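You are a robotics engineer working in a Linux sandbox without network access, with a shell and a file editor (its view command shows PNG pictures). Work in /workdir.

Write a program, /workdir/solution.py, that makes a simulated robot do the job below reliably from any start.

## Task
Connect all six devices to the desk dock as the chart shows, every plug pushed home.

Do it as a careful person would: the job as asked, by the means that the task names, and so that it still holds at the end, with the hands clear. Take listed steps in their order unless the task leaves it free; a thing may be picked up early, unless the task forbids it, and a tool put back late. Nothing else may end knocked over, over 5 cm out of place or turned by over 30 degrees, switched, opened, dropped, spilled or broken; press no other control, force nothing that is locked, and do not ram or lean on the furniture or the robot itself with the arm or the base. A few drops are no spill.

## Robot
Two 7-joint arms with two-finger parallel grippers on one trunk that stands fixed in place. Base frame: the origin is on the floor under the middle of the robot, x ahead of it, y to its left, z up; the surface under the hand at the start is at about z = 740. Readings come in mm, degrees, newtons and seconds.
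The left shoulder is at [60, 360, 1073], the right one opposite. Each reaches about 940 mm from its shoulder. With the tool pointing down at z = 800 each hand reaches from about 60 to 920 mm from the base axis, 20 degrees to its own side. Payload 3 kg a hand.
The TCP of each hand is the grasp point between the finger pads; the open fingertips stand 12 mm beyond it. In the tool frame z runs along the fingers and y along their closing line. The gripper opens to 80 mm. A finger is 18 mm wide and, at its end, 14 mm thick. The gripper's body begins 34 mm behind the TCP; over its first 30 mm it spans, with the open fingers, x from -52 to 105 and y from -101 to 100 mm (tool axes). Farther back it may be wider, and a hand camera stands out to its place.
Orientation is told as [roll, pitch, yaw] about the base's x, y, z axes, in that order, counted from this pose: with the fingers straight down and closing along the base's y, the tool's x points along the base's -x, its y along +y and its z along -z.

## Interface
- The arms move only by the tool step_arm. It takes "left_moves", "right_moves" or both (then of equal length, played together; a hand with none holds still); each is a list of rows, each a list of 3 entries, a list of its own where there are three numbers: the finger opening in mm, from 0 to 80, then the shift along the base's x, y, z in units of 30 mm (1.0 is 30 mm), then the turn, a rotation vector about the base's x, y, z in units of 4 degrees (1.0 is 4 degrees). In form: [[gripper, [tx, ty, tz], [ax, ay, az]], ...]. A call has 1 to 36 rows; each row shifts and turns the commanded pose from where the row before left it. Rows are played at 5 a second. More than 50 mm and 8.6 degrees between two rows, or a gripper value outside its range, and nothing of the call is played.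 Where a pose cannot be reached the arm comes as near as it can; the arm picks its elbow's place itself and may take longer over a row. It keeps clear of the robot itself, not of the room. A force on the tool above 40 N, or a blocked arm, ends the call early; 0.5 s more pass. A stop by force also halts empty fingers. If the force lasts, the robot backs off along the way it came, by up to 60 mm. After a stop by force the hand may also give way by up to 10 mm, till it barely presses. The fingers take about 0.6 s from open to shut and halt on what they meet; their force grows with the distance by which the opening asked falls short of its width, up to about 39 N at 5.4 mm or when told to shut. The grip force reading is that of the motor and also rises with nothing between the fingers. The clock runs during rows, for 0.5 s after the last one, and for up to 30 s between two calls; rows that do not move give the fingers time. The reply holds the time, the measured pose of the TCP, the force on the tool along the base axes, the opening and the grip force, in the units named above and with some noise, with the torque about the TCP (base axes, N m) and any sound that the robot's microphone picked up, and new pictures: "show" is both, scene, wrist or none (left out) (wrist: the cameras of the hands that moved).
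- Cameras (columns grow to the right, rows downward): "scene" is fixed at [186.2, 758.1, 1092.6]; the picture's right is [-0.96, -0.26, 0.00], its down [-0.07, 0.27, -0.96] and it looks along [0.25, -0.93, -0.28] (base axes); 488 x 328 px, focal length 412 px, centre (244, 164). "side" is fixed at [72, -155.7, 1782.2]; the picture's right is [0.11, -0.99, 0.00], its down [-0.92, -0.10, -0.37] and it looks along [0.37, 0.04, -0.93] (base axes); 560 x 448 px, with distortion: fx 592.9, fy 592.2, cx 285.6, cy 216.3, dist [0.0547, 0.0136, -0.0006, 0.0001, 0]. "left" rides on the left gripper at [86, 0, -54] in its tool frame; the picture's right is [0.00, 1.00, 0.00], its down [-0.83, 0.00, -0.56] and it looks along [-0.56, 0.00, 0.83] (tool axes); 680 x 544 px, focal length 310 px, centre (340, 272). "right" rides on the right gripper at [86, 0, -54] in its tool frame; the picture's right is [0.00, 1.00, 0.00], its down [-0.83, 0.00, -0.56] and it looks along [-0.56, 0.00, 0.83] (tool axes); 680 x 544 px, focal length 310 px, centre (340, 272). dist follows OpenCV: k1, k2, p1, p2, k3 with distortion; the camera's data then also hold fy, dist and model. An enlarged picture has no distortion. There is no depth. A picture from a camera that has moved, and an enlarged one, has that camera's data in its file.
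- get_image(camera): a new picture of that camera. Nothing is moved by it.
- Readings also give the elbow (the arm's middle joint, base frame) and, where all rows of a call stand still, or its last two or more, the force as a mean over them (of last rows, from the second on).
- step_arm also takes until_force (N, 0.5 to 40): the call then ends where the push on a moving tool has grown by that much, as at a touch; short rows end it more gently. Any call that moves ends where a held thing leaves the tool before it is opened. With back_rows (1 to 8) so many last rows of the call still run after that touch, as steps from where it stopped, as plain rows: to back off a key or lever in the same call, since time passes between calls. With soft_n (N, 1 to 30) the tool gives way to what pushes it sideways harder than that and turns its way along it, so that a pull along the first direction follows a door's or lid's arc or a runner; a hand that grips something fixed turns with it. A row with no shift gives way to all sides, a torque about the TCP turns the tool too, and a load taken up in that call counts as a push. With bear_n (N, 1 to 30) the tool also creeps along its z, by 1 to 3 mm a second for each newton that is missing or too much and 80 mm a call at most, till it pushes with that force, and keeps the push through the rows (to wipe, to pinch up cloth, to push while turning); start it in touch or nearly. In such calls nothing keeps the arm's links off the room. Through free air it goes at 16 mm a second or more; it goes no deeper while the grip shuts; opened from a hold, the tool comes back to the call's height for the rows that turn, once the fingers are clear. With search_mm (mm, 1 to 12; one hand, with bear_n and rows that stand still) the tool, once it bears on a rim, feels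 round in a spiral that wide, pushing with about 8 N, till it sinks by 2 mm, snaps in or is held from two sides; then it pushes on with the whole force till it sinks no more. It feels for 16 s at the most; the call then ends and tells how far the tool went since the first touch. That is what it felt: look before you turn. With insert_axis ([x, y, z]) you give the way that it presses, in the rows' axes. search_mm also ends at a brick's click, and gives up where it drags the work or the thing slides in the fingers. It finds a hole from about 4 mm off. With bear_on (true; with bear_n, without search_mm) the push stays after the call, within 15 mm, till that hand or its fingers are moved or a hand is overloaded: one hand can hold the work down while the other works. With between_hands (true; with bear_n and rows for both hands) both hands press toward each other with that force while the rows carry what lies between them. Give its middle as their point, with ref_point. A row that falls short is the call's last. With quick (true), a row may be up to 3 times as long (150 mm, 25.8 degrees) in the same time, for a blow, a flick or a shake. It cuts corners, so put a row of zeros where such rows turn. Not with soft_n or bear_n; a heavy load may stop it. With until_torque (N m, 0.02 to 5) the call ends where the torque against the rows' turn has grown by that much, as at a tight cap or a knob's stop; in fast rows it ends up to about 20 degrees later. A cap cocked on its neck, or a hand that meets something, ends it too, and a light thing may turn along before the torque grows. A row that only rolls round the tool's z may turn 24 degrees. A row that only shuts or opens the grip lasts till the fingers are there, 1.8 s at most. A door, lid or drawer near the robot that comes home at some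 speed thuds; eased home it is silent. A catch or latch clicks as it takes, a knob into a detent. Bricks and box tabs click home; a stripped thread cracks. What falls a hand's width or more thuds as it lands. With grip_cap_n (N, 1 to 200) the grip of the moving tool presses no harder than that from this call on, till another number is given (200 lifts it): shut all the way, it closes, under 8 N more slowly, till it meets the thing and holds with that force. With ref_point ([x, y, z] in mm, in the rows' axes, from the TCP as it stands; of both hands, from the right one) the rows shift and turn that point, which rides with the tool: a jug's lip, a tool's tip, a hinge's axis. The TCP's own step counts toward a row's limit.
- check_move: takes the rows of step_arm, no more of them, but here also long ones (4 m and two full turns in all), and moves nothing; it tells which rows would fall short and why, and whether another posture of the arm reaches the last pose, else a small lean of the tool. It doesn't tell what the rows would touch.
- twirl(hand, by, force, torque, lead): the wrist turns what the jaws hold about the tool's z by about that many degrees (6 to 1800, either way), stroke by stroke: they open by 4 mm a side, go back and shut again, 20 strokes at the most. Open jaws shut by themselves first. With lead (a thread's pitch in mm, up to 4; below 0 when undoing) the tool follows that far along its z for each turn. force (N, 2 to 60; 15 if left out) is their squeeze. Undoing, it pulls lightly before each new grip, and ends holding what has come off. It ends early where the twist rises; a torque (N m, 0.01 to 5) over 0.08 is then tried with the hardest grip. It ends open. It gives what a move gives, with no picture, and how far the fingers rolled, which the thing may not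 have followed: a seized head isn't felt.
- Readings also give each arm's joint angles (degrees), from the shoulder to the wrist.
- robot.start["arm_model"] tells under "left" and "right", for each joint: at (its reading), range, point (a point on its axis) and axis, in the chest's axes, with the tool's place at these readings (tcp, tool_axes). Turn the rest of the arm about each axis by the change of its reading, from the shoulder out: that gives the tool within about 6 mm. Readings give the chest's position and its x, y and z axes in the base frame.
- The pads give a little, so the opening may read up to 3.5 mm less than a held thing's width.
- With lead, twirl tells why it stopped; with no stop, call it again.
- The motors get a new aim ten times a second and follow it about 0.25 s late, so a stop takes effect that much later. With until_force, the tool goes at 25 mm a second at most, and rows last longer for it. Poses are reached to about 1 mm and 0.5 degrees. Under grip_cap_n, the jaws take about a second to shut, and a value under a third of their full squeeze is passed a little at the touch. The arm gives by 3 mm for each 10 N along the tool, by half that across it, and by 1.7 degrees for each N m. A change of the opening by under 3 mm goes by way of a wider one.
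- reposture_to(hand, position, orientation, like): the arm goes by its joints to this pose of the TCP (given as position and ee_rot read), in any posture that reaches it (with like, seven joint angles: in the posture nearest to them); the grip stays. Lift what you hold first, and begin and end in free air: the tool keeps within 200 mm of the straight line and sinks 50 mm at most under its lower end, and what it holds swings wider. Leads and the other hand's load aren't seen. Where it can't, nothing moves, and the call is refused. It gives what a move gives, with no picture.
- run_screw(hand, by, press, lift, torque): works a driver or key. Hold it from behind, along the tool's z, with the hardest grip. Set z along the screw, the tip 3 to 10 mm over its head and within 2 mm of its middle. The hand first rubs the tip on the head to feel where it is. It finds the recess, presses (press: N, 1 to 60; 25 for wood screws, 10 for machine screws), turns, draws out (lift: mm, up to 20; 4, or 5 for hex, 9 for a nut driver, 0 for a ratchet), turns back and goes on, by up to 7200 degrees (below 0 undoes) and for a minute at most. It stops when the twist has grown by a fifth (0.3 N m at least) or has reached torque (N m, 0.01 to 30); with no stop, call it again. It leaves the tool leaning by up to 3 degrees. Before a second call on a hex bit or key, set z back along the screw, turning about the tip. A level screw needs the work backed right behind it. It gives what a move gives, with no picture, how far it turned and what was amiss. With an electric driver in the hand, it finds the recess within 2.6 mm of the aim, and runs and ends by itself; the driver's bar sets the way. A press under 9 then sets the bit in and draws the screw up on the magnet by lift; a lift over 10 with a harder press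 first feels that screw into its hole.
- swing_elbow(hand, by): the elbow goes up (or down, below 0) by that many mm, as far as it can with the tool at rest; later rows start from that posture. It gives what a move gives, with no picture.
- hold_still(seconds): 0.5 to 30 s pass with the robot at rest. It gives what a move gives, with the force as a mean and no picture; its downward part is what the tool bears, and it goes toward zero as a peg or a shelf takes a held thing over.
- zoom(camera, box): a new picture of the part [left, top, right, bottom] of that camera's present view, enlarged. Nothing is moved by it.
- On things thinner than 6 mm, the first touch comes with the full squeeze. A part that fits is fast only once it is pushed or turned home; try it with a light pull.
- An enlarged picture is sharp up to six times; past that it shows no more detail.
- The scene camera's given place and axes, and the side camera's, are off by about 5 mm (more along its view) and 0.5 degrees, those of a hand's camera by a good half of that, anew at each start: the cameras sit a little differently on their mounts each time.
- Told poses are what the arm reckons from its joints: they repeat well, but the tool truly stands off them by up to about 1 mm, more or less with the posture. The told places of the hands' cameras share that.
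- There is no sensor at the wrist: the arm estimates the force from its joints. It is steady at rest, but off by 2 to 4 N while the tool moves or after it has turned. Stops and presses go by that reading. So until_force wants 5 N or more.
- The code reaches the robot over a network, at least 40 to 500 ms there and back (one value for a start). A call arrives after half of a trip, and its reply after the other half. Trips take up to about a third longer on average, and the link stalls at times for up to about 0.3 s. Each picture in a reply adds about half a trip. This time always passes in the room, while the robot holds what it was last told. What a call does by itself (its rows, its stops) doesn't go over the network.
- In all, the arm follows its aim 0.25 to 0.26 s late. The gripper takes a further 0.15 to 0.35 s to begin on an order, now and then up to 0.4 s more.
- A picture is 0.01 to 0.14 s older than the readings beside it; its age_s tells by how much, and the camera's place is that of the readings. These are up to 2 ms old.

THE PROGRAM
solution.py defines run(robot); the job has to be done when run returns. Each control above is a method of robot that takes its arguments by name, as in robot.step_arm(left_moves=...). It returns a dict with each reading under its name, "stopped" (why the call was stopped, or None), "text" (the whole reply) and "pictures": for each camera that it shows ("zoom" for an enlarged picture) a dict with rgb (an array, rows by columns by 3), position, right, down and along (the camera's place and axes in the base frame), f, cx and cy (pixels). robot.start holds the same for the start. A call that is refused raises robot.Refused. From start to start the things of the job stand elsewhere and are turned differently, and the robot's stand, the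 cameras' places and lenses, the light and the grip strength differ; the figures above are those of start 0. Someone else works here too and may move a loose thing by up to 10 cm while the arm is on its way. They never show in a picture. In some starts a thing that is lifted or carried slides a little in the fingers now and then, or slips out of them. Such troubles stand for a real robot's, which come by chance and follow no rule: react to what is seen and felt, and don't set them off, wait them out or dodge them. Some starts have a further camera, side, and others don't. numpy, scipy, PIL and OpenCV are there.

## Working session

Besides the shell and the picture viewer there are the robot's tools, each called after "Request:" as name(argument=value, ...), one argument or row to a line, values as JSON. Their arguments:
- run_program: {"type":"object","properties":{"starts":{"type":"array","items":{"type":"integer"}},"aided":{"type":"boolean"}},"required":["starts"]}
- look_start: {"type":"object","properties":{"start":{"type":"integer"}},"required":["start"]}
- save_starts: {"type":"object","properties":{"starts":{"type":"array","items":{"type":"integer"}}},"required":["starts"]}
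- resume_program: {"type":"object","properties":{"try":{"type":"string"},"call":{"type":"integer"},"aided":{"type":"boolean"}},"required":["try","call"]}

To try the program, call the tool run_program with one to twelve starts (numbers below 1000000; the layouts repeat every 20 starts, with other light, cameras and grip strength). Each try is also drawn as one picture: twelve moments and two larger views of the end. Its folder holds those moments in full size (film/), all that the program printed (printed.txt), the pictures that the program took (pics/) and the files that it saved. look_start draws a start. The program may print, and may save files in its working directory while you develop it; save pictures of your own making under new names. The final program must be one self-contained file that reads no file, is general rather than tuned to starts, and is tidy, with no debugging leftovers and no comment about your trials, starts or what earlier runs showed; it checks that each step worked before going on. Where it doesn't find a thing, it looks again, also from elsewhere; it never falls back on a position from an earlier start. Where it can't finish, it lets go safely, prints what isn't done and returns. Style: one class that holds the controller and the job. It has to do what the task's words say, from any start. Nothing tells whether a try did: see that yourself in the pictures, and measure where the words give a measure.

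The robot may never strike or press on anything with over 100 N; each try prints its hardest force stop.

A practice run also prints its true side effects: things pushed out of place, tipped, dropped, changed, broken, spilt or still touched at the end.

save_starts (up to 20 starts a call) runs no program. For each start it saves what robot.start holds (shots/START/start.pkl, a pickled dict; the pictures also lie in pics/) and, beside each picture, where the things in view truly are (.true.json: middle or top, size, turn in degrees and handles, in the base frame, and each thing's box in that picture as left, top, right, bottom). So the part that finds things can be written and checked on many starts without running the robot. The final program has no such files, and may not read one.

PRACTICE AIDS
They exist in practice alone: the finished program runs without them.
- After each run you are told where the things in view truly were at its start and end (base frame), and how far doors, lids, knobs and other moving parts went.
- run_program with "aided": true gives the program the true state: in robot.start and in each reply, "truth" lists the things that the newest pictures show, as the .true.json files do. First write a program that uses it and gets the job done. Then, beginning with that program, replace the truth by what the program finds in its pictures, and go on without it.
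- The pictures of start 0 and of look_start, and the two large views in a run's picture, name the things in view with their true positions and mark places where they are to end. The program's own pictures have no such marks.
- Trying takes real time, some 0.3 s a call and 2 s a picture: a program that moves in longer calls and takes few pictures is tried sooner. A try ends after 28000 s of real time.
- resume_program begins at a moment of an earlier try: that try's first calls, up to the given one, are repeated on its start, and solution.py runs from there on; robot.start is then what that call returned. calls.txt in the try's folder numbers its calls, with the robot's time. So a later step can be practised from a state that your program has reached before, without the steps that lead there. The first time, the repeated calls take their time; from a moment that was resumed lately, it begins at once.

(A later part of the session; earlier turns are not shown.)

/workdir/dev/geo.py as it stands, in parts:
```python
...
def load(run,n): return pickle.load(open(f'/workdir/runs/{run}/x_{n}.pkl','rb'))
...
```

View /workdir/start0/pics/000_side.png

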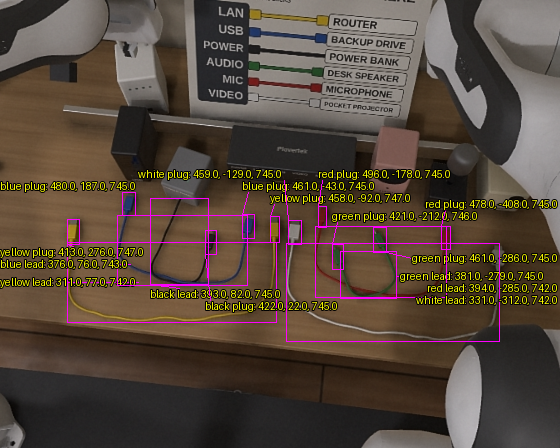

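```bash
cd /workdir/dev; for f in e4 e5 e6 e7 e8; do echo "--- $f"; cat $f.py; done; cat kin.py; cat ../mont.py; cat vall.py; ls ../runs/013_start1 ../runs/s20; ls ../v | head -80
```

```text
--- e4
def run(robot):
    c = Ctl(robot)
    D = rpy(0,0,0)
    c.move({'left': ([520, 330, 1000], D, 80), 'right': ([520, -330, 1000], D, 80)})
    for h, s in (('left', 1), ('right', -1)):
        tgt = np.array([600, 20 * s - 50, 800.])
        k = 0
        for (r, p, y) in [(0, 0, 0), (0, 0, 45), (0, 0, -45), (25, 0, 0), (-25, 0, 0), (0, 25, 0), (0, 25, 60), (0, 25, -60), (0,-10,20), (0,-10,-20)]:
            R = rpy(r, p, y)
            along = R @ np.array([-.5625, 0, .8268])
            cam = tgt - along * 290
            P = cam - R @ np.array([86., 0, -54])
            P[2] = max(P[2], 965)
            c.go(h, P, R, still=2)
            c.zoom_at(h, f'c{h[0]}{k}', tgt, 2); k += 1
        c.go(h, [520, 330 * s, 1000], D)
        for n, x, y in ((('router', 590, 315), ('drive', 580, 233), ('bank', 540, 120)) if s > 0 else (('proj', 570, -465), ('mic', 595, -360), ('spk', 575, -246))):
            for j, (dy, pit, yaw) in enumerate(((0, 25, 0), (90, 0, -25), (-90, 0, 25))):
                c.go(h, [x - 15 - 50 * (j > 0), y + dy, 975], rpy(0, pit, yaw), still=2)
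                c.zoom_at(h, f'{n}{j}', [x, y, 790], 2)
        c.go(h, [450, 330 * s, 900], rpy(0, 20, 0), still=2)
        for w in (80, 40, 16):
            c.go(h, c.pose(h)[0], rpy(0, 20, 0), w, still=4)
            if w == 80:
                c.shot(h, f'f{h[0]}80a', [120, 330, 290, 466]); c.shot(h, f'f{h[0]}80b', [390, 330, 560, 466])
            else:
                c.shot(h, f'f{h[0]}{w}', [225, 330, 455, 514])
        c.go(h, [520, 330 * s, 1000], D, 80)
--- e5
def run(robot):
    c = Ctl(robot); h = 'left'
    th = -30
    a = 3; rear = np.array([421, 336, 0.]) - 15.5 * hd(a)
    R = rpy(0, th, a); P = rear + 1 * hd(a)
    c.go(h, P + Z * 860, rpy(0, 0, a), 34)
    print(robot.check_move(left_moves=c.rows(h, P + Z * 756, R, 1, 34))['text'])
    c.go(h, P + Z * 800, R)
    c.go(h, P + Z * 764, R, still=1); c.fine(h, P + Z * 764, R)
    c.zoom_at(h, 'pre', P + Z * 747, 3)
    c.go(h, P + Z * 748, R, step=1.5, until_force=6, still=0); print(c.extra())
    zt = c.pose(h)[0][2]
    c.fine(h, P + Z * (zt + 1.8), R)
    zg = c.pose(h)[0][2] - 747
    c.go(h, c.pose(h)[0], R, 0, still=4); print(c.extra(), c.last['left_grasp_force'])
    c.zoom_at(h, 'grip', P + Z * 747, 5)
    c.go(h, P + Z * 780, R, still=1)
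    c.zoom_at(h, 'lift', P + Z * (780 - zg), 5); print(c.true(h, 'yellow plug'))
    b = -4.76; port = np.array([551.87, 319.1, 768.9]); R = rpy(0, th, b)
    G = lambda gap: port - hd(b) * (39.5 + gap) + Z * zg
    c.go(h, G(40), R, still=1)
    c.zoom_at(h, 'far', port, 5)
    c.go(h, G(6), R, still=1); c.fine(h, G(6), R)
    c.zoom_at(h, 'near', port, 5); print(c.true(h, 'yellow plug'))
    for gap in np.arange(2, -26, -2.):
        c.go(h, G(gap), R, still=2, until_force=25); print(gap, c.extra(), c.last['left_wrist_torque'])
        if c.last['stopped']: break
    c.zoom_at(h, 'in', port, 5); print(c.true(h, 'yellow plug'))
    c.go('right', [470, -20, 860], rpy(0, -10, 70), 80, still=1)
    c.zoom_at('right', 'side', port + [-10, 0, 15], 5)
    c.go(h, c.pose(h)[0], R, 30, still=4); print(c.extra())
    c.go(h, c.pose(h)[0] + [-20, 0, 50], R, still=1); print(c.true(h, 'yellow plug'))
    c.zoom_at(h, 'after', port, 4)
    c.zoom_at('right', 'side2', port + [-10, 0, 0], 6)
--- e6
def run(robot):
    c = Ctl(robot); c.quiet = 1
    Y = {'left': 220, 'right': -320}
    def both(x, z, th):
        c.move({h: ([x, Y[h], z], rpy(0, th, 0), 80) for h in Y}, still=2)
    both(590, 1040, 20)
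    for h in Y: c.shot(h, 'top' + h[0])
    both(430, 980, 0)
    for h in Y: c.shot(h, 'ov' + h[0])
    both(400, 900, 30)
    for h in Y:
        c.shot(h, 'fa' + h[0], [20, 328, 290, 544]); c.shot(h, 'fb' + h[0], [390, 328, 660, 544])
    both(440, 930, -12)
    for h in Y:
        c.shot(h, 'za' + h[0], [30, 150, 370, 422]); c.shot(h, 'zb' + h[0], [310, 150, 650, 422])
    c.go('left', [440, -40, 930], rpy(0, -12, 0), still=2)
    c.shot('left', 'dock', [140, 130, 540, 450])
--- e7
def run(robot):
    c = Ctl(robot); h = 'left'; c.grip[h] = 0; c.quiet = 1
    b = -4.76; port = np.array([551.87, 319.1, 768.9]); R = rpy(0, -30, b); zg = 9.8
    G = lambda gap, u=0, v=0: port - hd(b) * (39.5 + gap) + Z * (zg + v) + hd(b + 90) * u
    def rel():
        d = c.pose(h)[0] - G(0); return np.round([d @ hd(b), d @ hd(b + 90), d[2]], 1)
    b = 0; R = rpy(0, -30, 0); port = np.array([557.3, 312, 768.9])
    for k in range(3):
        c.go(h, G(10, 0, 7), R, still=1); shift(c, h, hd(b) * 16, still=2); print('seat', rel(), c.last['left_wrist_force']); shift(c, h, -hd(b) * 13, 5)
    c.go(h, G(10, 0, -12), R, still=1); c.zoom_at(h, 'port', port, 5)
    c.go(h, G(5, 0, 0), R, still=1)
    def probe(u, v):
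        c.go(h, G(2, u, v), R, still=1); c.fine(h, G(2, u, v), R, 2); r0 = rel()
        shift(c, h, hd(b) * 6, still=2); r1 = rel()
        print(u, v, r0, r1, c.last['left_wrist_force'], c.extra())
        ok = r1[0] - r0[0] > 4.3
        shift(c, h, -hd(b) * 6, 4)
        return ok
    us = [u for u in np.arange(-3, 3.1, .5) if probe(u, 0)]
    u = np.mean(us) if us else 0
    for v in np.arange(-3, 3.1, .5): probe(u, v)
--- e8
def run(robot):
    c = Ctl(robot); c.quiet = 1
    def rep(h, tag, p=None):
        print(tag, 't', c.last['time'], np.round(c.last[h + '_joint angles']).astype(int).tolist(), 'el', np.round(c.last[h + '_elbow']).astype(int).tolist(), 'err', None if p is None else round(float(np.linalg.norm(c.pose(h)[0] - p)), 1), [e for e in c.extra() if 'head pan' not in e])
    def seq(h, pts, th):
        for x, y, z, a in pts:
            c.go(h, [x, y, z], rpy(0, th, a), 30, still=1); rep(h, (x, y, z, a), np.array([x, y, z]))
    def repo(h, p, o, like):
        try:
            c.last = robot.reposture_to(hand=h, position=p, orientation=o, like=like); rep(h, 'repo', np.array(p))
        except robot.Refused as e: print('refused', e)
    c.go('left', [450, 400, 1150], rpy(0, 0, 0))
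    P = [(430, -320, 850, 0), (430, -320, 775, 0), (430, -320, 775, 30), (430, -320, 775, -30), (430, -320, 800, 0), (520, -250, 790, 0), (550, -250, 790, 0), (480, -180, 790, 0), (450, -300, 950, 0)]
    repo('right', [450, -300, 1000], [0, -32, 0], [96, 57, -57, 150, 148, 33, -87])
    seq('right', P, -32)
    repo('right', [450, -300, 1000], [0, -32, 0], [-50, 35, 48, 148, -148, 30, 115])
    seq('right', P, -32)
    repo('right', [450, -380, 1100], [0, 0, 0], [0, 0, 0, 130, 0, 40, 0])
    c.go('right', [350, -420, 1300], rpy(0, 20, 0)); rep('right', 'park')
    c.go('left', [450, -200, 1000], rpy(0, -32, 0)); rep('left', 'cross')
    seq('left', P[:8], -32)
import numpy as np, pickle
from scipy.spatial.transform import Rotation as Rot
from scipy.optimize import least_squares
R0=np.diag([-1.,1,-1])
def rpy(r,p,y): return Rot.from_euler('xyz',[r,p,y],degrees=True).as_matrix()@R0
st=pickle.load(open('/workdir/shots/0/start.pkl','rb'))
def fk(h,q,full=False):
    m=st['arm_model'][h]; R=np.eye(3); t=np.zeros(3); pts=[]
    for a,p,d in zip(m['axis'],m['point'],np.array(q)-m['at']):
        p=np.array(p); pts.append(R@p+t+[0,0,1073]); Ri=Rot.from_rotvec(np.array(a)/np.linalg.norm(a)*d,degrees=True).as_matrix()
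        t=t+R@(p-Ri@p); R=R@Ri
    out=R@m['tcp']+t+[0,0,1073], R@np.array(m['tool_axes']).T
    return out+(pts,) if full else out
def ik(h,P,R,q0,w=0.01):
    rg=np.array(st['arm_model'][h]['range'])
    def f(q):
        p,r=fk(h,q); return np.r_[p-P,Rot.from_matrix(r@R.T).as_rotvec(degrees=True)*3,(q-q0)*w]
    s=least_squares(f,np.clip(q0,rg[:,0]+1,rg[:,1]-1),bounds=(rg[:,0],rg[:,1]))
    return s.x,np.linalg.norm(s.fun[:6])
if __name__=='__main__':
    np.set_printoptions(suppress=True,precision=0)
    print(fk('left',[-83.7,-54.3,122.7,157.3,149.5,34.3,-88.5])[0])
    for x in (360,400,450,500,550,650):
        for y in (400,300,150,0,-100):
            o=[]
            for th in (-15,-30):
                q,e=ik('left',np.array([x,y,756.]),rpy(0,th,0),np.array([(360-y)/10,25,0,150,0,-20,0.]))
                o.append(f'{q} e{e:.0f}')
            print(x,y,*o)
import sys, cv2, numpy as np
def mont(files, cols, out, scale=1.0, labels=None):
    ims=[cv2.imread(f) if isinstance(f,str) else f for f in files]
    ims=[cv2.resize(i,None,fx=scale,fy=scale,interpolation=cv2.INTER_AREA if scale<1 else cv2.INTER_CUBIC) for i in ims]
    h=max(i.shape[0] for i in ims); w=max(i.shape[1] for i in ims)
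    rows=(len(ims)+cols-1)//cols
    M=np.zeros((rows*h,cols*w,3),np.uint8)
    for k,i in enumerate(ims):
        M[(k//cols)*h:(k//cols)*h+i.shape[0],(k%cols)*w:(k%cols)*w+i.shape[1]]=i
        lab = labels[k] if labels else (files[k].split('/')[-1][:-4] if isinstance(files[k],str) else str(k))
        cv2.putText(M,str(lab),((k%cols)*w+3,(k//cols)*h+14),0,0.5,(0,255,255),1)
    cv2.imwrite(out,M)
if __name__=='__main__':
    mont(sys.argv[4:],int(sys.argv[2]),sys.argv[1],float(sys.argv[3]))
import sys,pickle,cv2,numpy as np
sys.path.insert(0,'/workdir')
from mont import mont
# usage: vall.py name out cols scale l t r b starts...
name,out,cols,scale=sys.argv[1:5]; l,t,r,b=map(int,sys.argv[5:9])
ims=[]
for s in sys.argv[9:]:
    d=pickle.load(open(f'runs/s{s}/x_{name}.pkl','rb'))
    im=d['rgb'][::-1,::-1,::-1]
    im=(255*(im/255.)**0.7).astype(np.uint8)
    ims.append(im[t:b,l:r].copy())
mont(ims,int(cols),out,float(scale),sys.argv[9:])
../runs/013_start1:
calls.txt
film
film.png
pics
printed.txt
solution.py
x_end.pkl
x_heldleft.pkl
x_heldright.pkl
x_overleft.pkl
x_overright.pkl

../runs/s20:
all.pkl
calls.txt
dev.pkl
film
film.png
pics
plugs.pkl
printed.txt
solution.py
x_dock.pkl
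x_fal.pkl
x_far.pkl
x_fbl.pkl
x_fbr.pkl
x_ovl.pkl
x_ovr.pkl
x_topl.pkl
x_topr.pkl
x_zal.pkl
x_zar.pkl
x_zbl.pkl
x_zbr.pkl
a.png
b.png
d20.png
d21.png
d22.png
d23.png
d24.png
d25.png
d26.png
d27.png
d28.png
d29.png
d30.png
d31.png
d32.png
d33.png
d34.png
d35.png
d36.png
d37.png
d38.png
d39.png
left.png
scene.png
side_a.png
side_b.png
side_c.png
```

```bash
cd /workdir; python dev/vall.py ovl v/a.png 2 1 0 60 680 500 21 25 27 36; python dev/vall.py ovr v/b.png 2 1 0 60 680 500 21 25 27 36; cat runs/005_start1/printed.txt | head -60
```

```text
move left [ 520  330 1000] got [520.  330.5 999.7] [-0.1, 0.1, -0.1] F [-0.6, -1.6, 0.9] w 80.0 t 1.4 None q [7.1, -9.3, -3.5, 140.6, -0.6, 48.8, 4.0]
move right [ 520 -330 1000] got [ 519.3 -330.4 1000.5] [0.0, -0.1, 0.0] F [0.9, -1.1, -0.6] w 80.0 t 1.4 None q [1.2, -9.6, 2.5, 140.8, 0.5, 48.7, 3.3]
move left [522.9 -30.  985.8] got [523.3 -30.1 986. ] [0.1, 0.0, 0.0] F [0.6, 0.2, 1.5] w 80.0 t 4.5 None q [25.9, 15.4, 15.1, 111.9, -5.0, 53.3, 43.4]
{'stopped': None, 'text': '2.00 times; it has an f, cx and cy of its own', '2.00 times; it has an f, cx and cy of its own': ''} {'position': array([ 437.6,  -29. , 1040.9]), 'right': array([-3.e-04,  1.e+00,  1.e-04]), 'down': array([8.268e-01, 2.000e-04, 5.625e-01]), 'along': array([ 5.625e-01,  2.000e-04, -8.268e-01]), 'f': 619.2, 'cx': 342.0, 'cy': 274.0, 'age_s': 0.045, 'rgb': (544, 680, 3)}
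move left [545.5 -84.5 985.8] got [545.2 -84.4 985.5] [0.1, -0.2, 45.2] F [3.1, 0.5, 0.3] w 80.0 t 7.1 None q [34.3, 23.9, 9.4, 98.8, -4.7, 57.8, 90.6]
{'stopped': None, 'text': '2.00 times; it has an f, cx and cy of its own', '2.00 times; it has an f, cx and cy of its own': ''} {'position': array([ 485.4, -144.7, 1040.3]), 'right': array([-0.7095,  0.7047,  0.0016]), 'down': array([0.5822, 0.5849, 0.5647]), 'along': array([ 0.397 ,  0.4016, -0.8252]), 'f': 619.2, 'cx': 342.0, 'cy': 274.0, 'age_s': 0.034, 'rgb': (544, 680, 3)}
move left [545.5  24.5 985.8] got [545.7  24.7 986.2] [-0.1, -0.1, -45.2] F [-2.8, -1.1, 0.9] w 80.0 t 11.2 None q [16.6, 13.0, 18.8, 115.5, -5.1, 52.2, -7.1]
{'stopped': None, 'text': '2.00 times; it has an f, cx and cy of its own', '2.00 times; it has an f, cx and cy of its own': ''} {'position': array([ 485.8,   87. , 1041.1]), 'right': array([ 0.7093,  0.7049, -0.002 ]), 'down': array([ 0.5831, -0.5851,  0.5635]), 'along': array([ 0.3961, -0.4008, -0.8261]), 'f': 619.2, 'cx': 340.0, 'cy': 274.0, 'age_s': 0.039, 'rgb': (544, 680, 3)}
move left [ 522.9 -108.5  968.4] got [524.6 -99.  968.2] [23.3, 0.5, -2.5] F [0.6, 7.9, 2.2] w 80.0 t 13.6 None q [40.2, 35.4, 11.9, 81.6, -21.9, 82.8, 54.9]
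time: 13.6
left_position: [524.6, -99.0, 968.2]
left_ee_rot: [23.3, 0.5, -2.5]
left_wrist_force: [0.6, 7.9, 2.2]
left_wrist_torque: [-0.43, -0.13, -0.09]
left_gripper_width: 80.0
left_grasp_force: 0.0
left_joint angles: [40.2, 35.4, 11.9, 81.6, -21.9, 82.8, 54.9]
left_elbow: [239.0, 186.0, 1284.0]
left hand out of reach, approached as far as the arm can: row 8 (row 8: the arm would meet the other arm; short by 9.0 mm and 3.0 degrees)
right_position: [519.6, -332.4, 999.8]
right_ee_rot: [0.4, 0.0, -0.2]
right_wrist_force: [2.3, -9.8, 0.0]
right_wrist_torque: [0.44, 0.28, -0.09]
right_gripper_width: 80.0
right_grasp_force: 0.2
right_joint angles: [1.1, -9.5, 2.2, 140.7, 1.1, 48.7, 2.8]
right_elbow: [89.0, -356.0, 1398.1]
left joints allow a turn about the tool's z of: [280.0, 0.0]
chest position: [0.0, -0.1, 1073.0]
chest axes: [[1.0, -0.0001, -0.0001], [0.0001, 1.0, 0.0001], [0.0001, -0.0001, 1.0]]
move left [522.9  48.5 968.4] got [522.4  47.6 969.1] [-24.6, 0.2, -0.3] F [-1.1, -1.1, 1.2] w 80.0 t 16.3 None q [10.6, 6.0, 20.4, 131.2, 34.3, 35.3, 3.4]
move left [ 608.6  -30.  1001. ] got [ 608.5  -30.2 1001.4] [0.0, 24.8, 0.2] F [0.7, 0.0, -0.5] w 80.0 t 18.6 None q [21.8, 42.5, 15.2, 65.5, 3.8, 93.6, 34.7]
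move left [ 604.3  -22.5 1001. ] got [ 603.8  -21.8 1001.6] [0.0, 24.9, 59.9] F [2.9, 0.8, 0.9] w 80.0 t 21.6 None q [20.4, 24.7, 10.3, 97.0, 23.7, 61.0, 77.6]
move left [ 604.3  -37.5 1001. ] got [ 603.3  -38.8 1001.3] [0.1, 25.1, -60.3] F [-3.2, -1.9, 1.1] w 80.0 t 26.4 None q [28.8, 46.2, 18.0, 58.9, -20.1, 100.8, -15.6]
move left [498.3 -67.  969.6] got [498.6 -66.8 970.2] [-0.3, -10.1, 20.1] F [1.2, -0.3, 1.4] w 80.0 t 30.3 None q [35.9, 15.7, 10.6, 114.9, -16.5, 46.5, 77.1]
move left [498.3   7.  969.6] got [498.7   6.7 969.8] [-0.1, -10.2, -19.8] F [-0.9, -1.5, 3.2] w 80.0 t 32.7 None q [25.5, 6.4, 13.9, 129.8, -8.5, 34.7, 25.8]
move left [ 520  330 1000] got [ 520.3  329.1 1000.1] [0.1, 0.3, -0.2] F [0.1, 0.7, -0.3] w 80.0 t 36.1 None q [7.4, -9.2, -3.5, 140.3, -0.8, 49.2, 4.2]
move left [575 315 975] got [575.6 316.  975.3] [-0.1, 24.9, 0.1] F [1.4, 0.3, -0.6] w 80.0 t 38.7 None q [7.2, 15.5, -3.3, 110.0, 2.7, 79.4, 2.9]
move left [525 405 975] got [524.7 404.7 975.3] [0.2, -0.1, -24.8] F [-0.5, -1.7, 1.1] w 80.0 t 41.2 None q [2.0, -6.1, -7.5, 141.2, -1.3, 44.7, -29.3]
move left [525 225 975] got [524.9 224.9 975.2] [-0.2, 0.4, 24.9] F [0.6, 2.9, 1.4] w 80.0 t 44.1 None q [9.3, -3.2, 6.8, 137.7, 1.1, 45.6, 40.2]
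move left [565 233 975] got [564.7 233.  975.1] [0.1, 24.6, 0.0] F [-0.2, 0.1, -0.7] w 80.0 t 46.3 None q [6.9, 15.5, 5.8, 110.1, 3.7, 78.4, 11.3]
move left [515 323 975] got [514.9 322.4 975.3] [0.3, 0.3, -25.1] F [-1.4, -0.3, 0.3] w 80.0 t 48.6 None q [2.4, -7.6, 2.4, 142.8, -0.1, 44.9, -20.2]
move left [515 143 975] got [514.8 142.7 975.1] [-0.3, -0.2, 25.1] F [-0.7, 0.8, -0.6] w 80.0 t 51.5 None q [9.7, -0.2, 15.8, 134.3, 0.1, 45.6, 50.5]
move left [525 120 975] got [525.1 120.8 975.3] [0.0, 24.9, -0.3] F [1.3, 0.2, 1.2] w 80.0 t 53.9 None q [8.3, 15.7, 16.6, 111.0, 6.0, 76.7, 22.4]
move left [475 210 975] got [474.7 210.3 974.9] [-0.1, 0.0, -24.8] F [-0.1, 0.4, 3.1] w 80.0 t 56.2 None q [5.6, -10.4, 14.4, 145.7, 3.9, 44.5, -7.8]
move left [475  30 975] got [475.3  29.6 974.4] [-0.2, 0.0, 25.0] F [2.4, 1.6, 0.3] w 80.0 t 59.0 None q [12.2, 4.6, 26.5, 128.9, -2.7, 46.9, 65.4]
move left [450 330 900] got [449.5 330.1 900.4] [0.2, 19.9, -0.1] F [0.5, 0.4, 0.0] w 80.0 t 62.0 None q [-4.9, 0.7, 8.9, 143.4, 1.2, 55.7, 2.9]
move left [449.5 330.1 900.4] got [449.6 329.9 900.4] [-0.1, 20.4, -0.2] F [-0.8, 0.7, 0.9] w 80.0 t 63.7 None q [-5.0, 1.0, 8.8, 143.1, 1.5, 56.3, 2.7]
move left [449.6 329.9 900.4] got [449.5 329.9 900.5] [0.2, 19.9, 0.4] F [-0.7, 1.2, 0.7] w 40.0 t 65.8 None q [-4.9, 0.7, 8.9, 143.4, 1.4, 55.7, 3.3]
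move left [449.5 329.9 900.5] got [449.5 330.  900.5] [-0.3, 19.7, -0.3] F [-0.6, 1.5, 0.1] w 15.9 t 67.6 None q [-5.0, 0.6, 8.8, 143.6, 1.7, 55.4, 2.4]
move left [ 520  330 1000] got [ 520.1  330.2 1000.3] [0.0, 0.1, -0.1] F [-0.3, 1.0, 0.6] w 79.8 t 69.4 None q [-4.8, -9.4, 8.4, 140.5, 1.8, 49.0, 2.2]
move right [522.9 -70.  985.8] got [523.2 -69.8 986.2] [0.0, 0.0, 0.0] F [-0.8, -1.5, -1.2] w 80.0 t 71.9 None q [14.6, 5.8, 17.7, 124.9, -2.4, 49.6, 33.7]
move right [ 545.5 -124.5  985.8] got [ 545.5 -124.5  985.6] [0.2, 0.0, 45.1] F [1.8, -5.1, 2.1] w 80.0 t 74.6 None q [9.2, 4.8, 16.8, 126.3, -1.5, 49.2, -18.1]
move right [545.5 -15.5 985.8] got [545.5 -15.  985.3] [-0.4, 0.1, -44.9] F [1.1, 2.0, -2.6] w 80.0 t 78.4 None q [22.4, 13.9, 13.7, 113.9, -4.0, 53.1, 83.0]
move right [ 522.9 -148.5  968.4] got [ 523.2 -149.1  968.2] [25.1, -0.1, -0.1] F [0.0, -2.3, -1.2] w 80.0 t 81.3 None q [7.5, -0.5, 12.5, 138.1, 38.6, 39.8, -9.5]
move right [522.9   8.5 968.4] got [522.9   8.8 968.6] [-25.2, -0.2, -0.1] F [1.8, -0.8, -1.1] w 80.0 t 84.1 None q [29.9, 24.5, 16.3, 99.7, -24.7, 77.0, 56.0]
move right [ 608.6  -70.  1001. ] got [ 608.9  -69.9 1001.1] [0.3, 25.1, 0.2] F [0.2, -0.7, 0.2] w 80.0 t 86.6 None q [10.9, 32.1, 17.6, 82.8, 2.4, 88.7, 27.2]
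move right [ 604.3  -62.5 1001. ] got [ 604.3  -62.8 1001.2] [0.0, 25.3, 60.2] F [0.6, -6.9, 1.6] w 80.0 t 89.6 None q [15.2, 32.4, 22.5, 83.0, -21.5, 91.0, -19.0]
move right [ 604.3  -77.5 1001. ] got [ 604.5  -77.6 1001.1] [-0.1, 24.8, -60.2] F [2.2, 4.4, -2.6] w 80.0 t 94.5 None q [10.6, 17.8, 11.6, 106.7, 24.0, 61.8, 69.4]
move right [ 498.3 -107.   969.6] got [ 497.6 -106.7  969.7] [0.1, -10.3, 19.7] F [1.4, -2.1, -0.1] w 80.0 t 98.3 None q [14.0, -2.8, 16.4, 141.5, -1.9, 31.1, 12.3]
```

View /workdir/v/a.png

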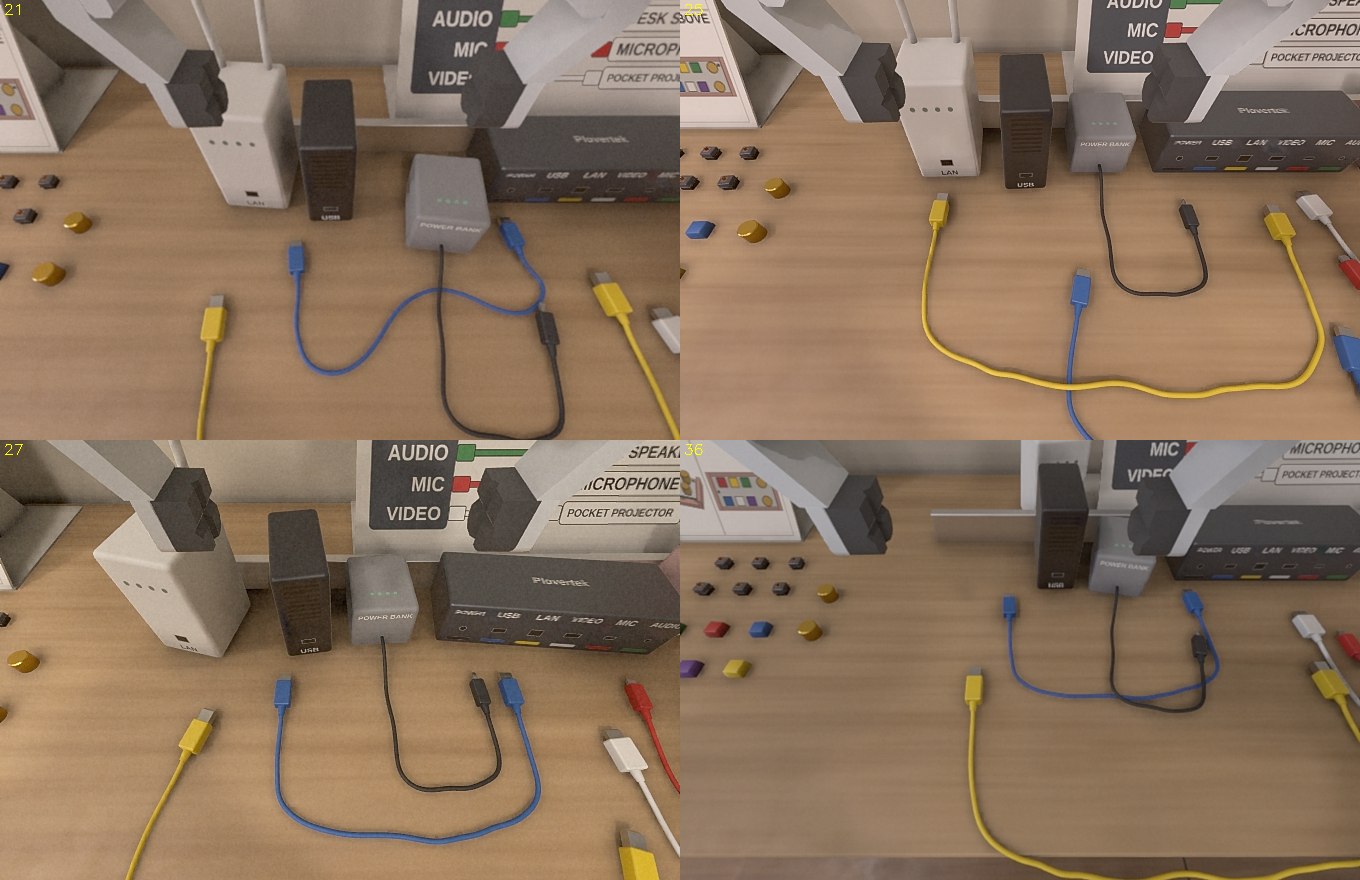

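View /workdir/v/b.png

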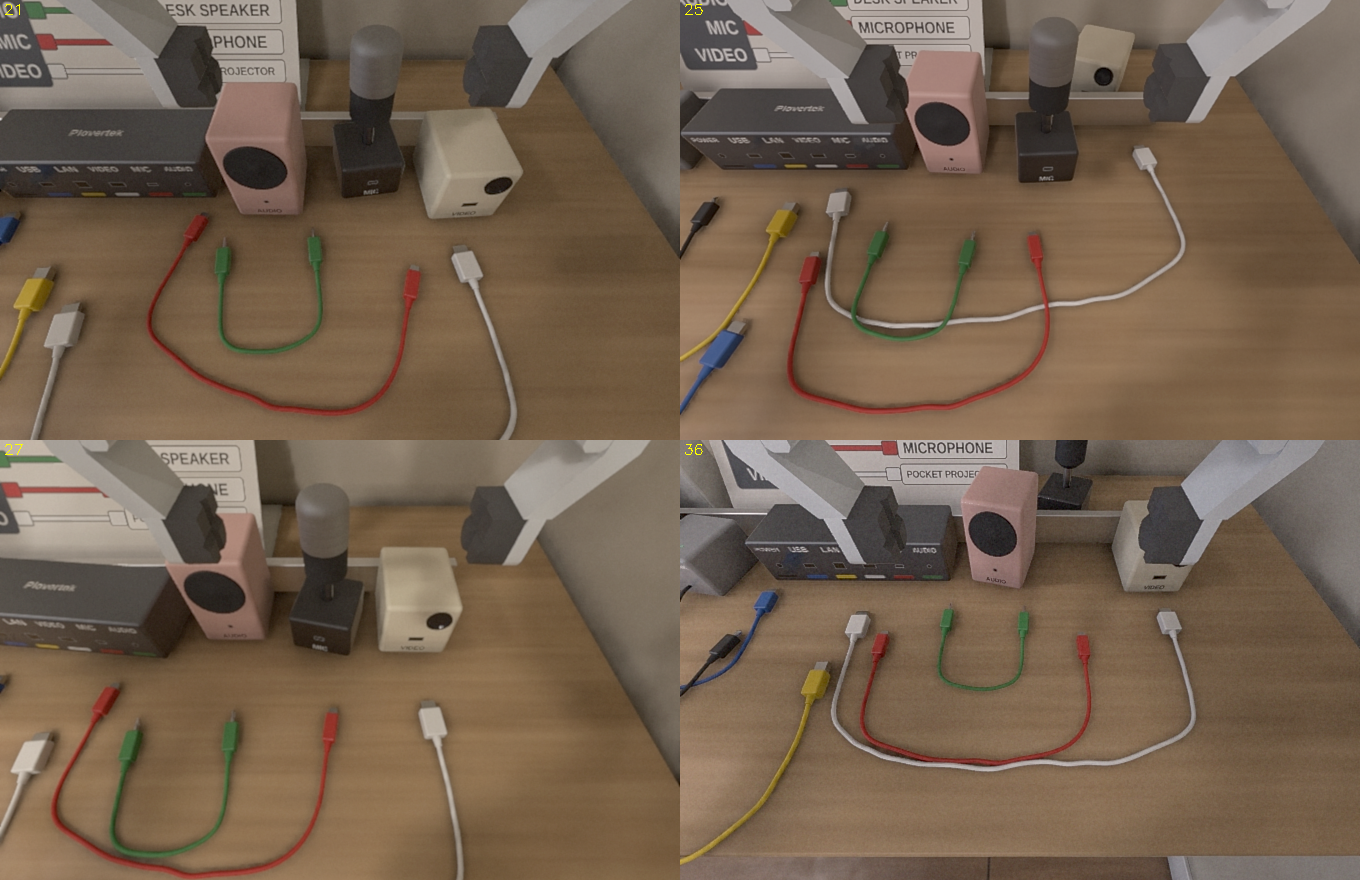

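```bash
cd /workdir; cat runs/012_start35/printed.txt | cut -c1-220 | head -50; python - <<'E'
import pickle,numpy as np
np.set_printoptions(suppress=True,precision=0,linewidth=200)
st=pickle.load(open('/workdir/shots/0/start.pkl','rb')); print(st['arm_model']['right']['range'])
for s in range(20,40):
    D,P=pickle.load(open(f'runs/s{s}/all.pkl','rb')); d=D['dock']
    print(s,d,*[k[:3]+str(v-[d[0],d[1],0]) for k,v in D.items() if k!='dock'])
E
```

```text
repo t 6.5 [55, -16, -28, 148, 125, -26, -108] el [82, -395, 1397] err 0.4 []
(430, -320, 850, 0) t 9.8 [-76, -29, 102, 157, 140, 16, -103] el [97, -177, 1341] err 0.6 []
(430, -320, 775, 0) t 11.1 [-90, -44, 121, 154, 150, 28, -102] el [130, -109, 1270] err 0.5 []
(430, -320, 775, 30) t 13.1 [-91, -48, 114, 159, 136, 52, -122] el [138, -105, 1261] err 0.2 []
(430, -320, 775, -30) t 15.8 [-93, -47, 129, 145, 151, 7, -72] el [137, -98, 1251] err 1.0 []
(430, -320, 800, 0) t 17.8 [-78, -50, 114, 158, 142, 32, -87] el [80, -86, 1250] err 1.2 []
(520, -250, 790, 0) t 19.4 [-88, -53, 121, 139, 133, 24, -77] el [123, -79, 1227] err 0.5 []
(550, -250, 790, 0) t 20.5 [-93, -54, 123, 135, 128, 24, -74] el [146, -82, 1221] err 0.9 []
(480, -180, 790, 0) t 22.1 [-81, -50, 126, 138, 135, 14, -71] el [82, -81, 1241] err 1.4 []
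(450, -300, 950, 0) t 24.4 [-24, -19, 53, 163, 86, -1, -55] el [37, -277, 1388] err 0.5 []
refused it found no way there; nothing moved
(430, -320, 850, 0) t 26.5 [-74, -32, 102, 158, 137, 18, -98] el [87, -164, 1332] err 0.6 []
(430, -320, 775, 0) t 28.1 [-87, -47, 120, 155, 150, 30, -99] el [119, -98, 1259] err 0.4 []
(430, -320, 775, 30) t 30.2 [-88, -51, 113, 160, 136, 54, -118] el [127, -93, 1248] err 0.8 []
(430, -320, 775, -30) t 33.0 [-91, -48, 128, 146, 148, 8, -67] el [130, -91, 1244] err 0.4 []
(430, -320, 800, 0) t 34.9 [-76, -53, 113, 158, 141, 34, -85] el [69, -78, 1238] err 0.7 []
(520, -250, 790, 0) t 36.5 [-87, -56, 120, 140, 131, 26, -73] el [115, -72, 1216] err 1.0 []
(550, -250, 790, 0) t 37.6 [-90, -58, 120, 136, 128, 26, -71] el [133, -71, 1206] err 1.0 []
(480, -180, 790, 0) t 39.2 [-78, -52, 124, 139, 132, 16, -67] el [71, -75, 1232] err 0.5 []
(450, -300, 950, 0) t 41.4 [-37, -28, 66, 163, 90, 9, -55] el [12, -229, 1368] err 0.9 []
repo t 44.5 [-4, -29, 1, 143, 0, 66, -3] el [-22, -354, 1389] err 0.4 []
park t 46.5 [-6, -30, -2, 112, -4, 118, -9] el [-26, -355, 1388] err None []
cross t 51.3 [25, 26, 40, 104, -59, 53, 96] el [217, 228, 1327] err None []
(430, -320, 850, 0) t 53.3 [46, 56, 30, 75, -68, 58, 102] el [242, 114, 1188] err 0.9 []
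(430, -320, 775, 0) t 55.4 [47, 65, 29, 71, -73, 55, 106] el [247, 102, 1143] err 0.7 []
(430, -320, 775, 30) t 57.4 [56, 76, 27, 46, -61, 76, 119] el [208, 69, 1081] err 1.0 []
(430, -320, 775, -30) t 60.2 [40, 62, 29, 80, -81, 35, 86] el [273, 128, 1160] err 0.7 []
(430, -320, 800, 0) t 62.1 [46, 62, 30, 72, -72, 56, 105] el [247, 106, 1158] err 0.6 []
(520, -250, 790, 0) t 63.7 [37, 59, 26, 79, -74, 47, 102] el [284, 144, 1173] err 0.7 []
(550, -250, 790, 0) t 64.9 [37, 62, 26, 74, -72, 47, 97] el [290, 144, 1158] err 0.6 []
(480, -180, 790, 0) t 66.5 [32, 47, 26, 100, -80, 42, 113] el [279, 179, 1234] err 0.5 []
[[-164.0, 164.0], [-99.0, 99.0], [-164.0, 164.0], [6.0, 174.0], [-164.0, 164.0], [-33.0, 179.0], [-209.0, 119.0]]
20 [ 555. -110.    0.] spe[   1. -183.   -5.] pro[ -10. -391.    1.] dri[-27. 289.   3.] pow[-60. 200. -14.] rou[115. 293.  14.] mic[ -22. -289.   -4.]
21 [556. -60.   0.] spe[ -22. -183.   -1.] pro[ -28. -393.    3.] dri[-25. 292.   1.] pow[-63. 180.  -7.] rou[ -7. 378.  -5.] mic[   3. -297.   12.]
22 [658.  38.  -0.] spe[  -1. -185.   -3.] pro[ -11. -389.   -0.] dri[-17. 296.   2.] pow[ -9. 216. -29.] rou[ -3. 380.   0.] mic[  -7. -289.    1.]
23 [ 595. -114.   -0.] spe[   0. -196.   -1.] pro[  -9. -391.    0.] dri[ -5. 272.   5.] pow[  1. 189.   4.] rou[ -9. 367.  10.] mic[   2. -282.  -14.]
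24 [557. -60.   0.] spe[ -15. -195.    3.] pro[ -11. -393.    1.] dri[-24. 293.  -3.] pow[-41. 207. -14.] rou[-16. 389.  -4.] mic[  -7. -292.    3.]
25 [606. -60.   0.] spe[  -6. -177.   -4.] pro[ 120. -351.  -24.] dri[-25. 276.   3.] pow[ -3. 187.   1.] rou[-10. 368.   1.] mic[ -20. -290.    4.]
26 [550.  -7.   3.] spe[  -3. -196.   13.] pro[ -13. -384.    3.] dri[-16. 277.   0.] pow[-27. 197.   1.] rou[146. 340.  19.] mic[ -12. -288.    5.]
27 [545.  -6.  -5.] spe[  15. -191.   -0.] pro[  -3. -394.    0.] dri[ -5. 261.   8.] pow[  4. 181.   3.] rou[ -6. 393. -15.] mic[  -1. -290.  -15.]
28 [557. -12.   0.] spe[ -24. -173.    1.] pro[ -27. -382.    4.] dri[-27. 283.   4.] pow[-20. 205.  -2.] rou[ -7. 397.  -8.] mic[   2. -288.    4.]
29 [539. -62.   2.] spe[  16. -187.    6.] pro[  -4. -389.   -4.] dri[-10. 283.  -5.] pow[-42. 186.  -2.] rou[123. 270.   6.] mic[  13. -282.   -2.]
30 [657. -58.   0.] spe[  -3. -189.    9.] pro[ -11. -392.    1.] dri[-21. 284.  12.] pow[-45. 198. -12.] rou[ -1. 399.   1.] mic[   2. -279.    6.]
31 [551. -70.   0.] spe[  -5. -192.    0.] pro[ -16. -376.    3.] dri[-13. 299. -14.] pow[-40. 197.  -9.] rou[ -7. 390.   2.] mic[  -1. -288.    3.]
32 [544. -58.   3.] spe[  14. -177.    2.] pro[  -9. -389.   -6.] dri[ -0. 286.  -0.] pow[-17. 185.  -2.] rou[131. 337. -22.] mic[  23. -292.   -3.]
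33 [ 643. -103.    3.] spe[   2. -174.   -4.] pro[  -4. -399.   21.] dri[ -8. 267.  -2.] pow[ -1. 188.  -1.] rou[  3. 390.  10.] mic[ -15. -271.    2.]
34 [598.  33.  -3.] spe[  -0. -183.    4.] pro[ -19. -369.   -1.] dri[-17. 299.  -2.] pow[-39. 195.  -5.] rou[-14. 378.   4.] mic[ -10. -282.    5.]
35 [ 646. -154.    4.] spe[   3. -183.   -1.] pro[ -13. -375.   -5.] dri[ -5. 267.  20.] pow[-22. 184.   4.] rou[ -6. 396.   8.] mic[  18. -281.    5.]
36 [ 657. -110.    0.] spe[  -6. -179.  -15.] pro[ -19. -386.    2.] dri[-17. 279.   1.] pow[-26. 201.  -8.] rou[104. 272.  13.] mic[ 118. -266.  -23.]
37 [549. -52.   0.] spe[  10. -186.   -7.] pro[ -14. -394.   -7.] dri[-14. 264.  -1.] pow[  2. 185.  -0.] rou[  1. 372.  -6.] mic[  18. -296.    0.]
38 [599.  -4.   1.] spe[  -5. -185.   -2.] pro[  -8. -377.   -4.] dri[-15. 287.   1.] pow[  3. 181.   4.] rou[130. 319.  17.] mic[   3. -287.   -2.]
39 [607. -60.   0.] spe[ -17. -192.   11.] pro[ -25. -389.    6.] dri[-15. 288.   0.] pow[-17. 206.  -6.] rou[103. 318.   0.] mic[   6. -277.   -1.]
```

```bash
cd /workdir; grep -v "^{" runs/009_start1/printed.txt | cut -c1-200 | tail -32 | head -24
```

```text
seat [ 3.1 -0.5  5.1] [-8.7, -1.8, 1.7]
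4 0 [-1.5  3.4 -0.1] [3.  3.4 0.3] [-11.1, -1.7, -0.6] []
3 0 [-1.4  3.5  0. ] [ 3.2  2.3 -0.2] [-10.7, -1.7, 0.1] []
2 0 [-1.7  1.4 -0.2] [ 3.   2.2 -0.3] [-12.7, 1.1, 2.0] []
1.5 0 [-2.3  1.5 -0.6] [ 3.1  1.5 -0.1] [-11.3, -1.0, 1.2] []
1 0 [-2.1  1.3 -0.3] [ 3.2  1.5 -0.5] [-10.7, -0.8, 1.7] []
0 0 [-2.  -0.4 -0.5] [ 3.4  0.5 -0.6] [-7.1, 0.2, 2.1] []
-1 0 [-1.6 -0.9 -0.7] [ 3.4 -0.2 -0.3] [-7.1, -1.0, -0.4] []
-1.5 0 [-2.1 -0.5 -0.4] [ 3.5 -0.9 -0.6] [-6.8, -0.1, 1.2] []
-2 0 [-1.9 -1.1  0.2] [ 5.5 -1.8 -0.7] [-0.4, -0.5, 0.6] []
-3 0 [-1.9 -2.7 -0.3] [ 5.  -2.1 -1.1] [-2.2, -1.1, -0.8] []
-4 0 [-2.7 -3.7 -0.3] [ 5.4 -3.  -0.8] [0.1, -0.3, -1.5] []
0 4 [-2.9  1.   3.4] [3.1 1.  4. ] [-8.0, 1.6, 1.0] []
0 3 [-2.8  0.5  2.6] [3.2 1.1 2.8] [-7.9, -2.1, 1.6] []
0 2 [-2.7  0.8  1.6] [3.3 0.6 1.9] [-5.2, -1.7, 1.2] []
0 1.5 [-2.7  1.   1.5] [3.2 1.2 1.6] [-8.6, -0.3, 1.0] []
0 1 [-2.7  1.2  0.9] [3.1 1.2 0.7] [-4.3, 0.5, 2.9] []
0 -1 [-2.7  1.2 -1.1] [ 3.1  1.1 -1.2] [-3.9, -1.0, 1.4] []
0 -1.5 [-3.   1.2 -1.3] [ 3.1  1.  -1.8] [-3.8, 0.1, 1.1] []
0 -2 [-3.   1.5 -1.8] [ 3.2  1.2 -1.8] [-4.8, -4.1, 1.6] []
0 -3 [-3.1  1.3 -3.1] [ 3.1  1.4 -3.2] [-3.9, -1.4, 0.0] []
0 -4 [-3.3  1.4 -4.3] [ 3.2  1.5 -4.4] [-4.0, -1.3, 1.6] []
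```

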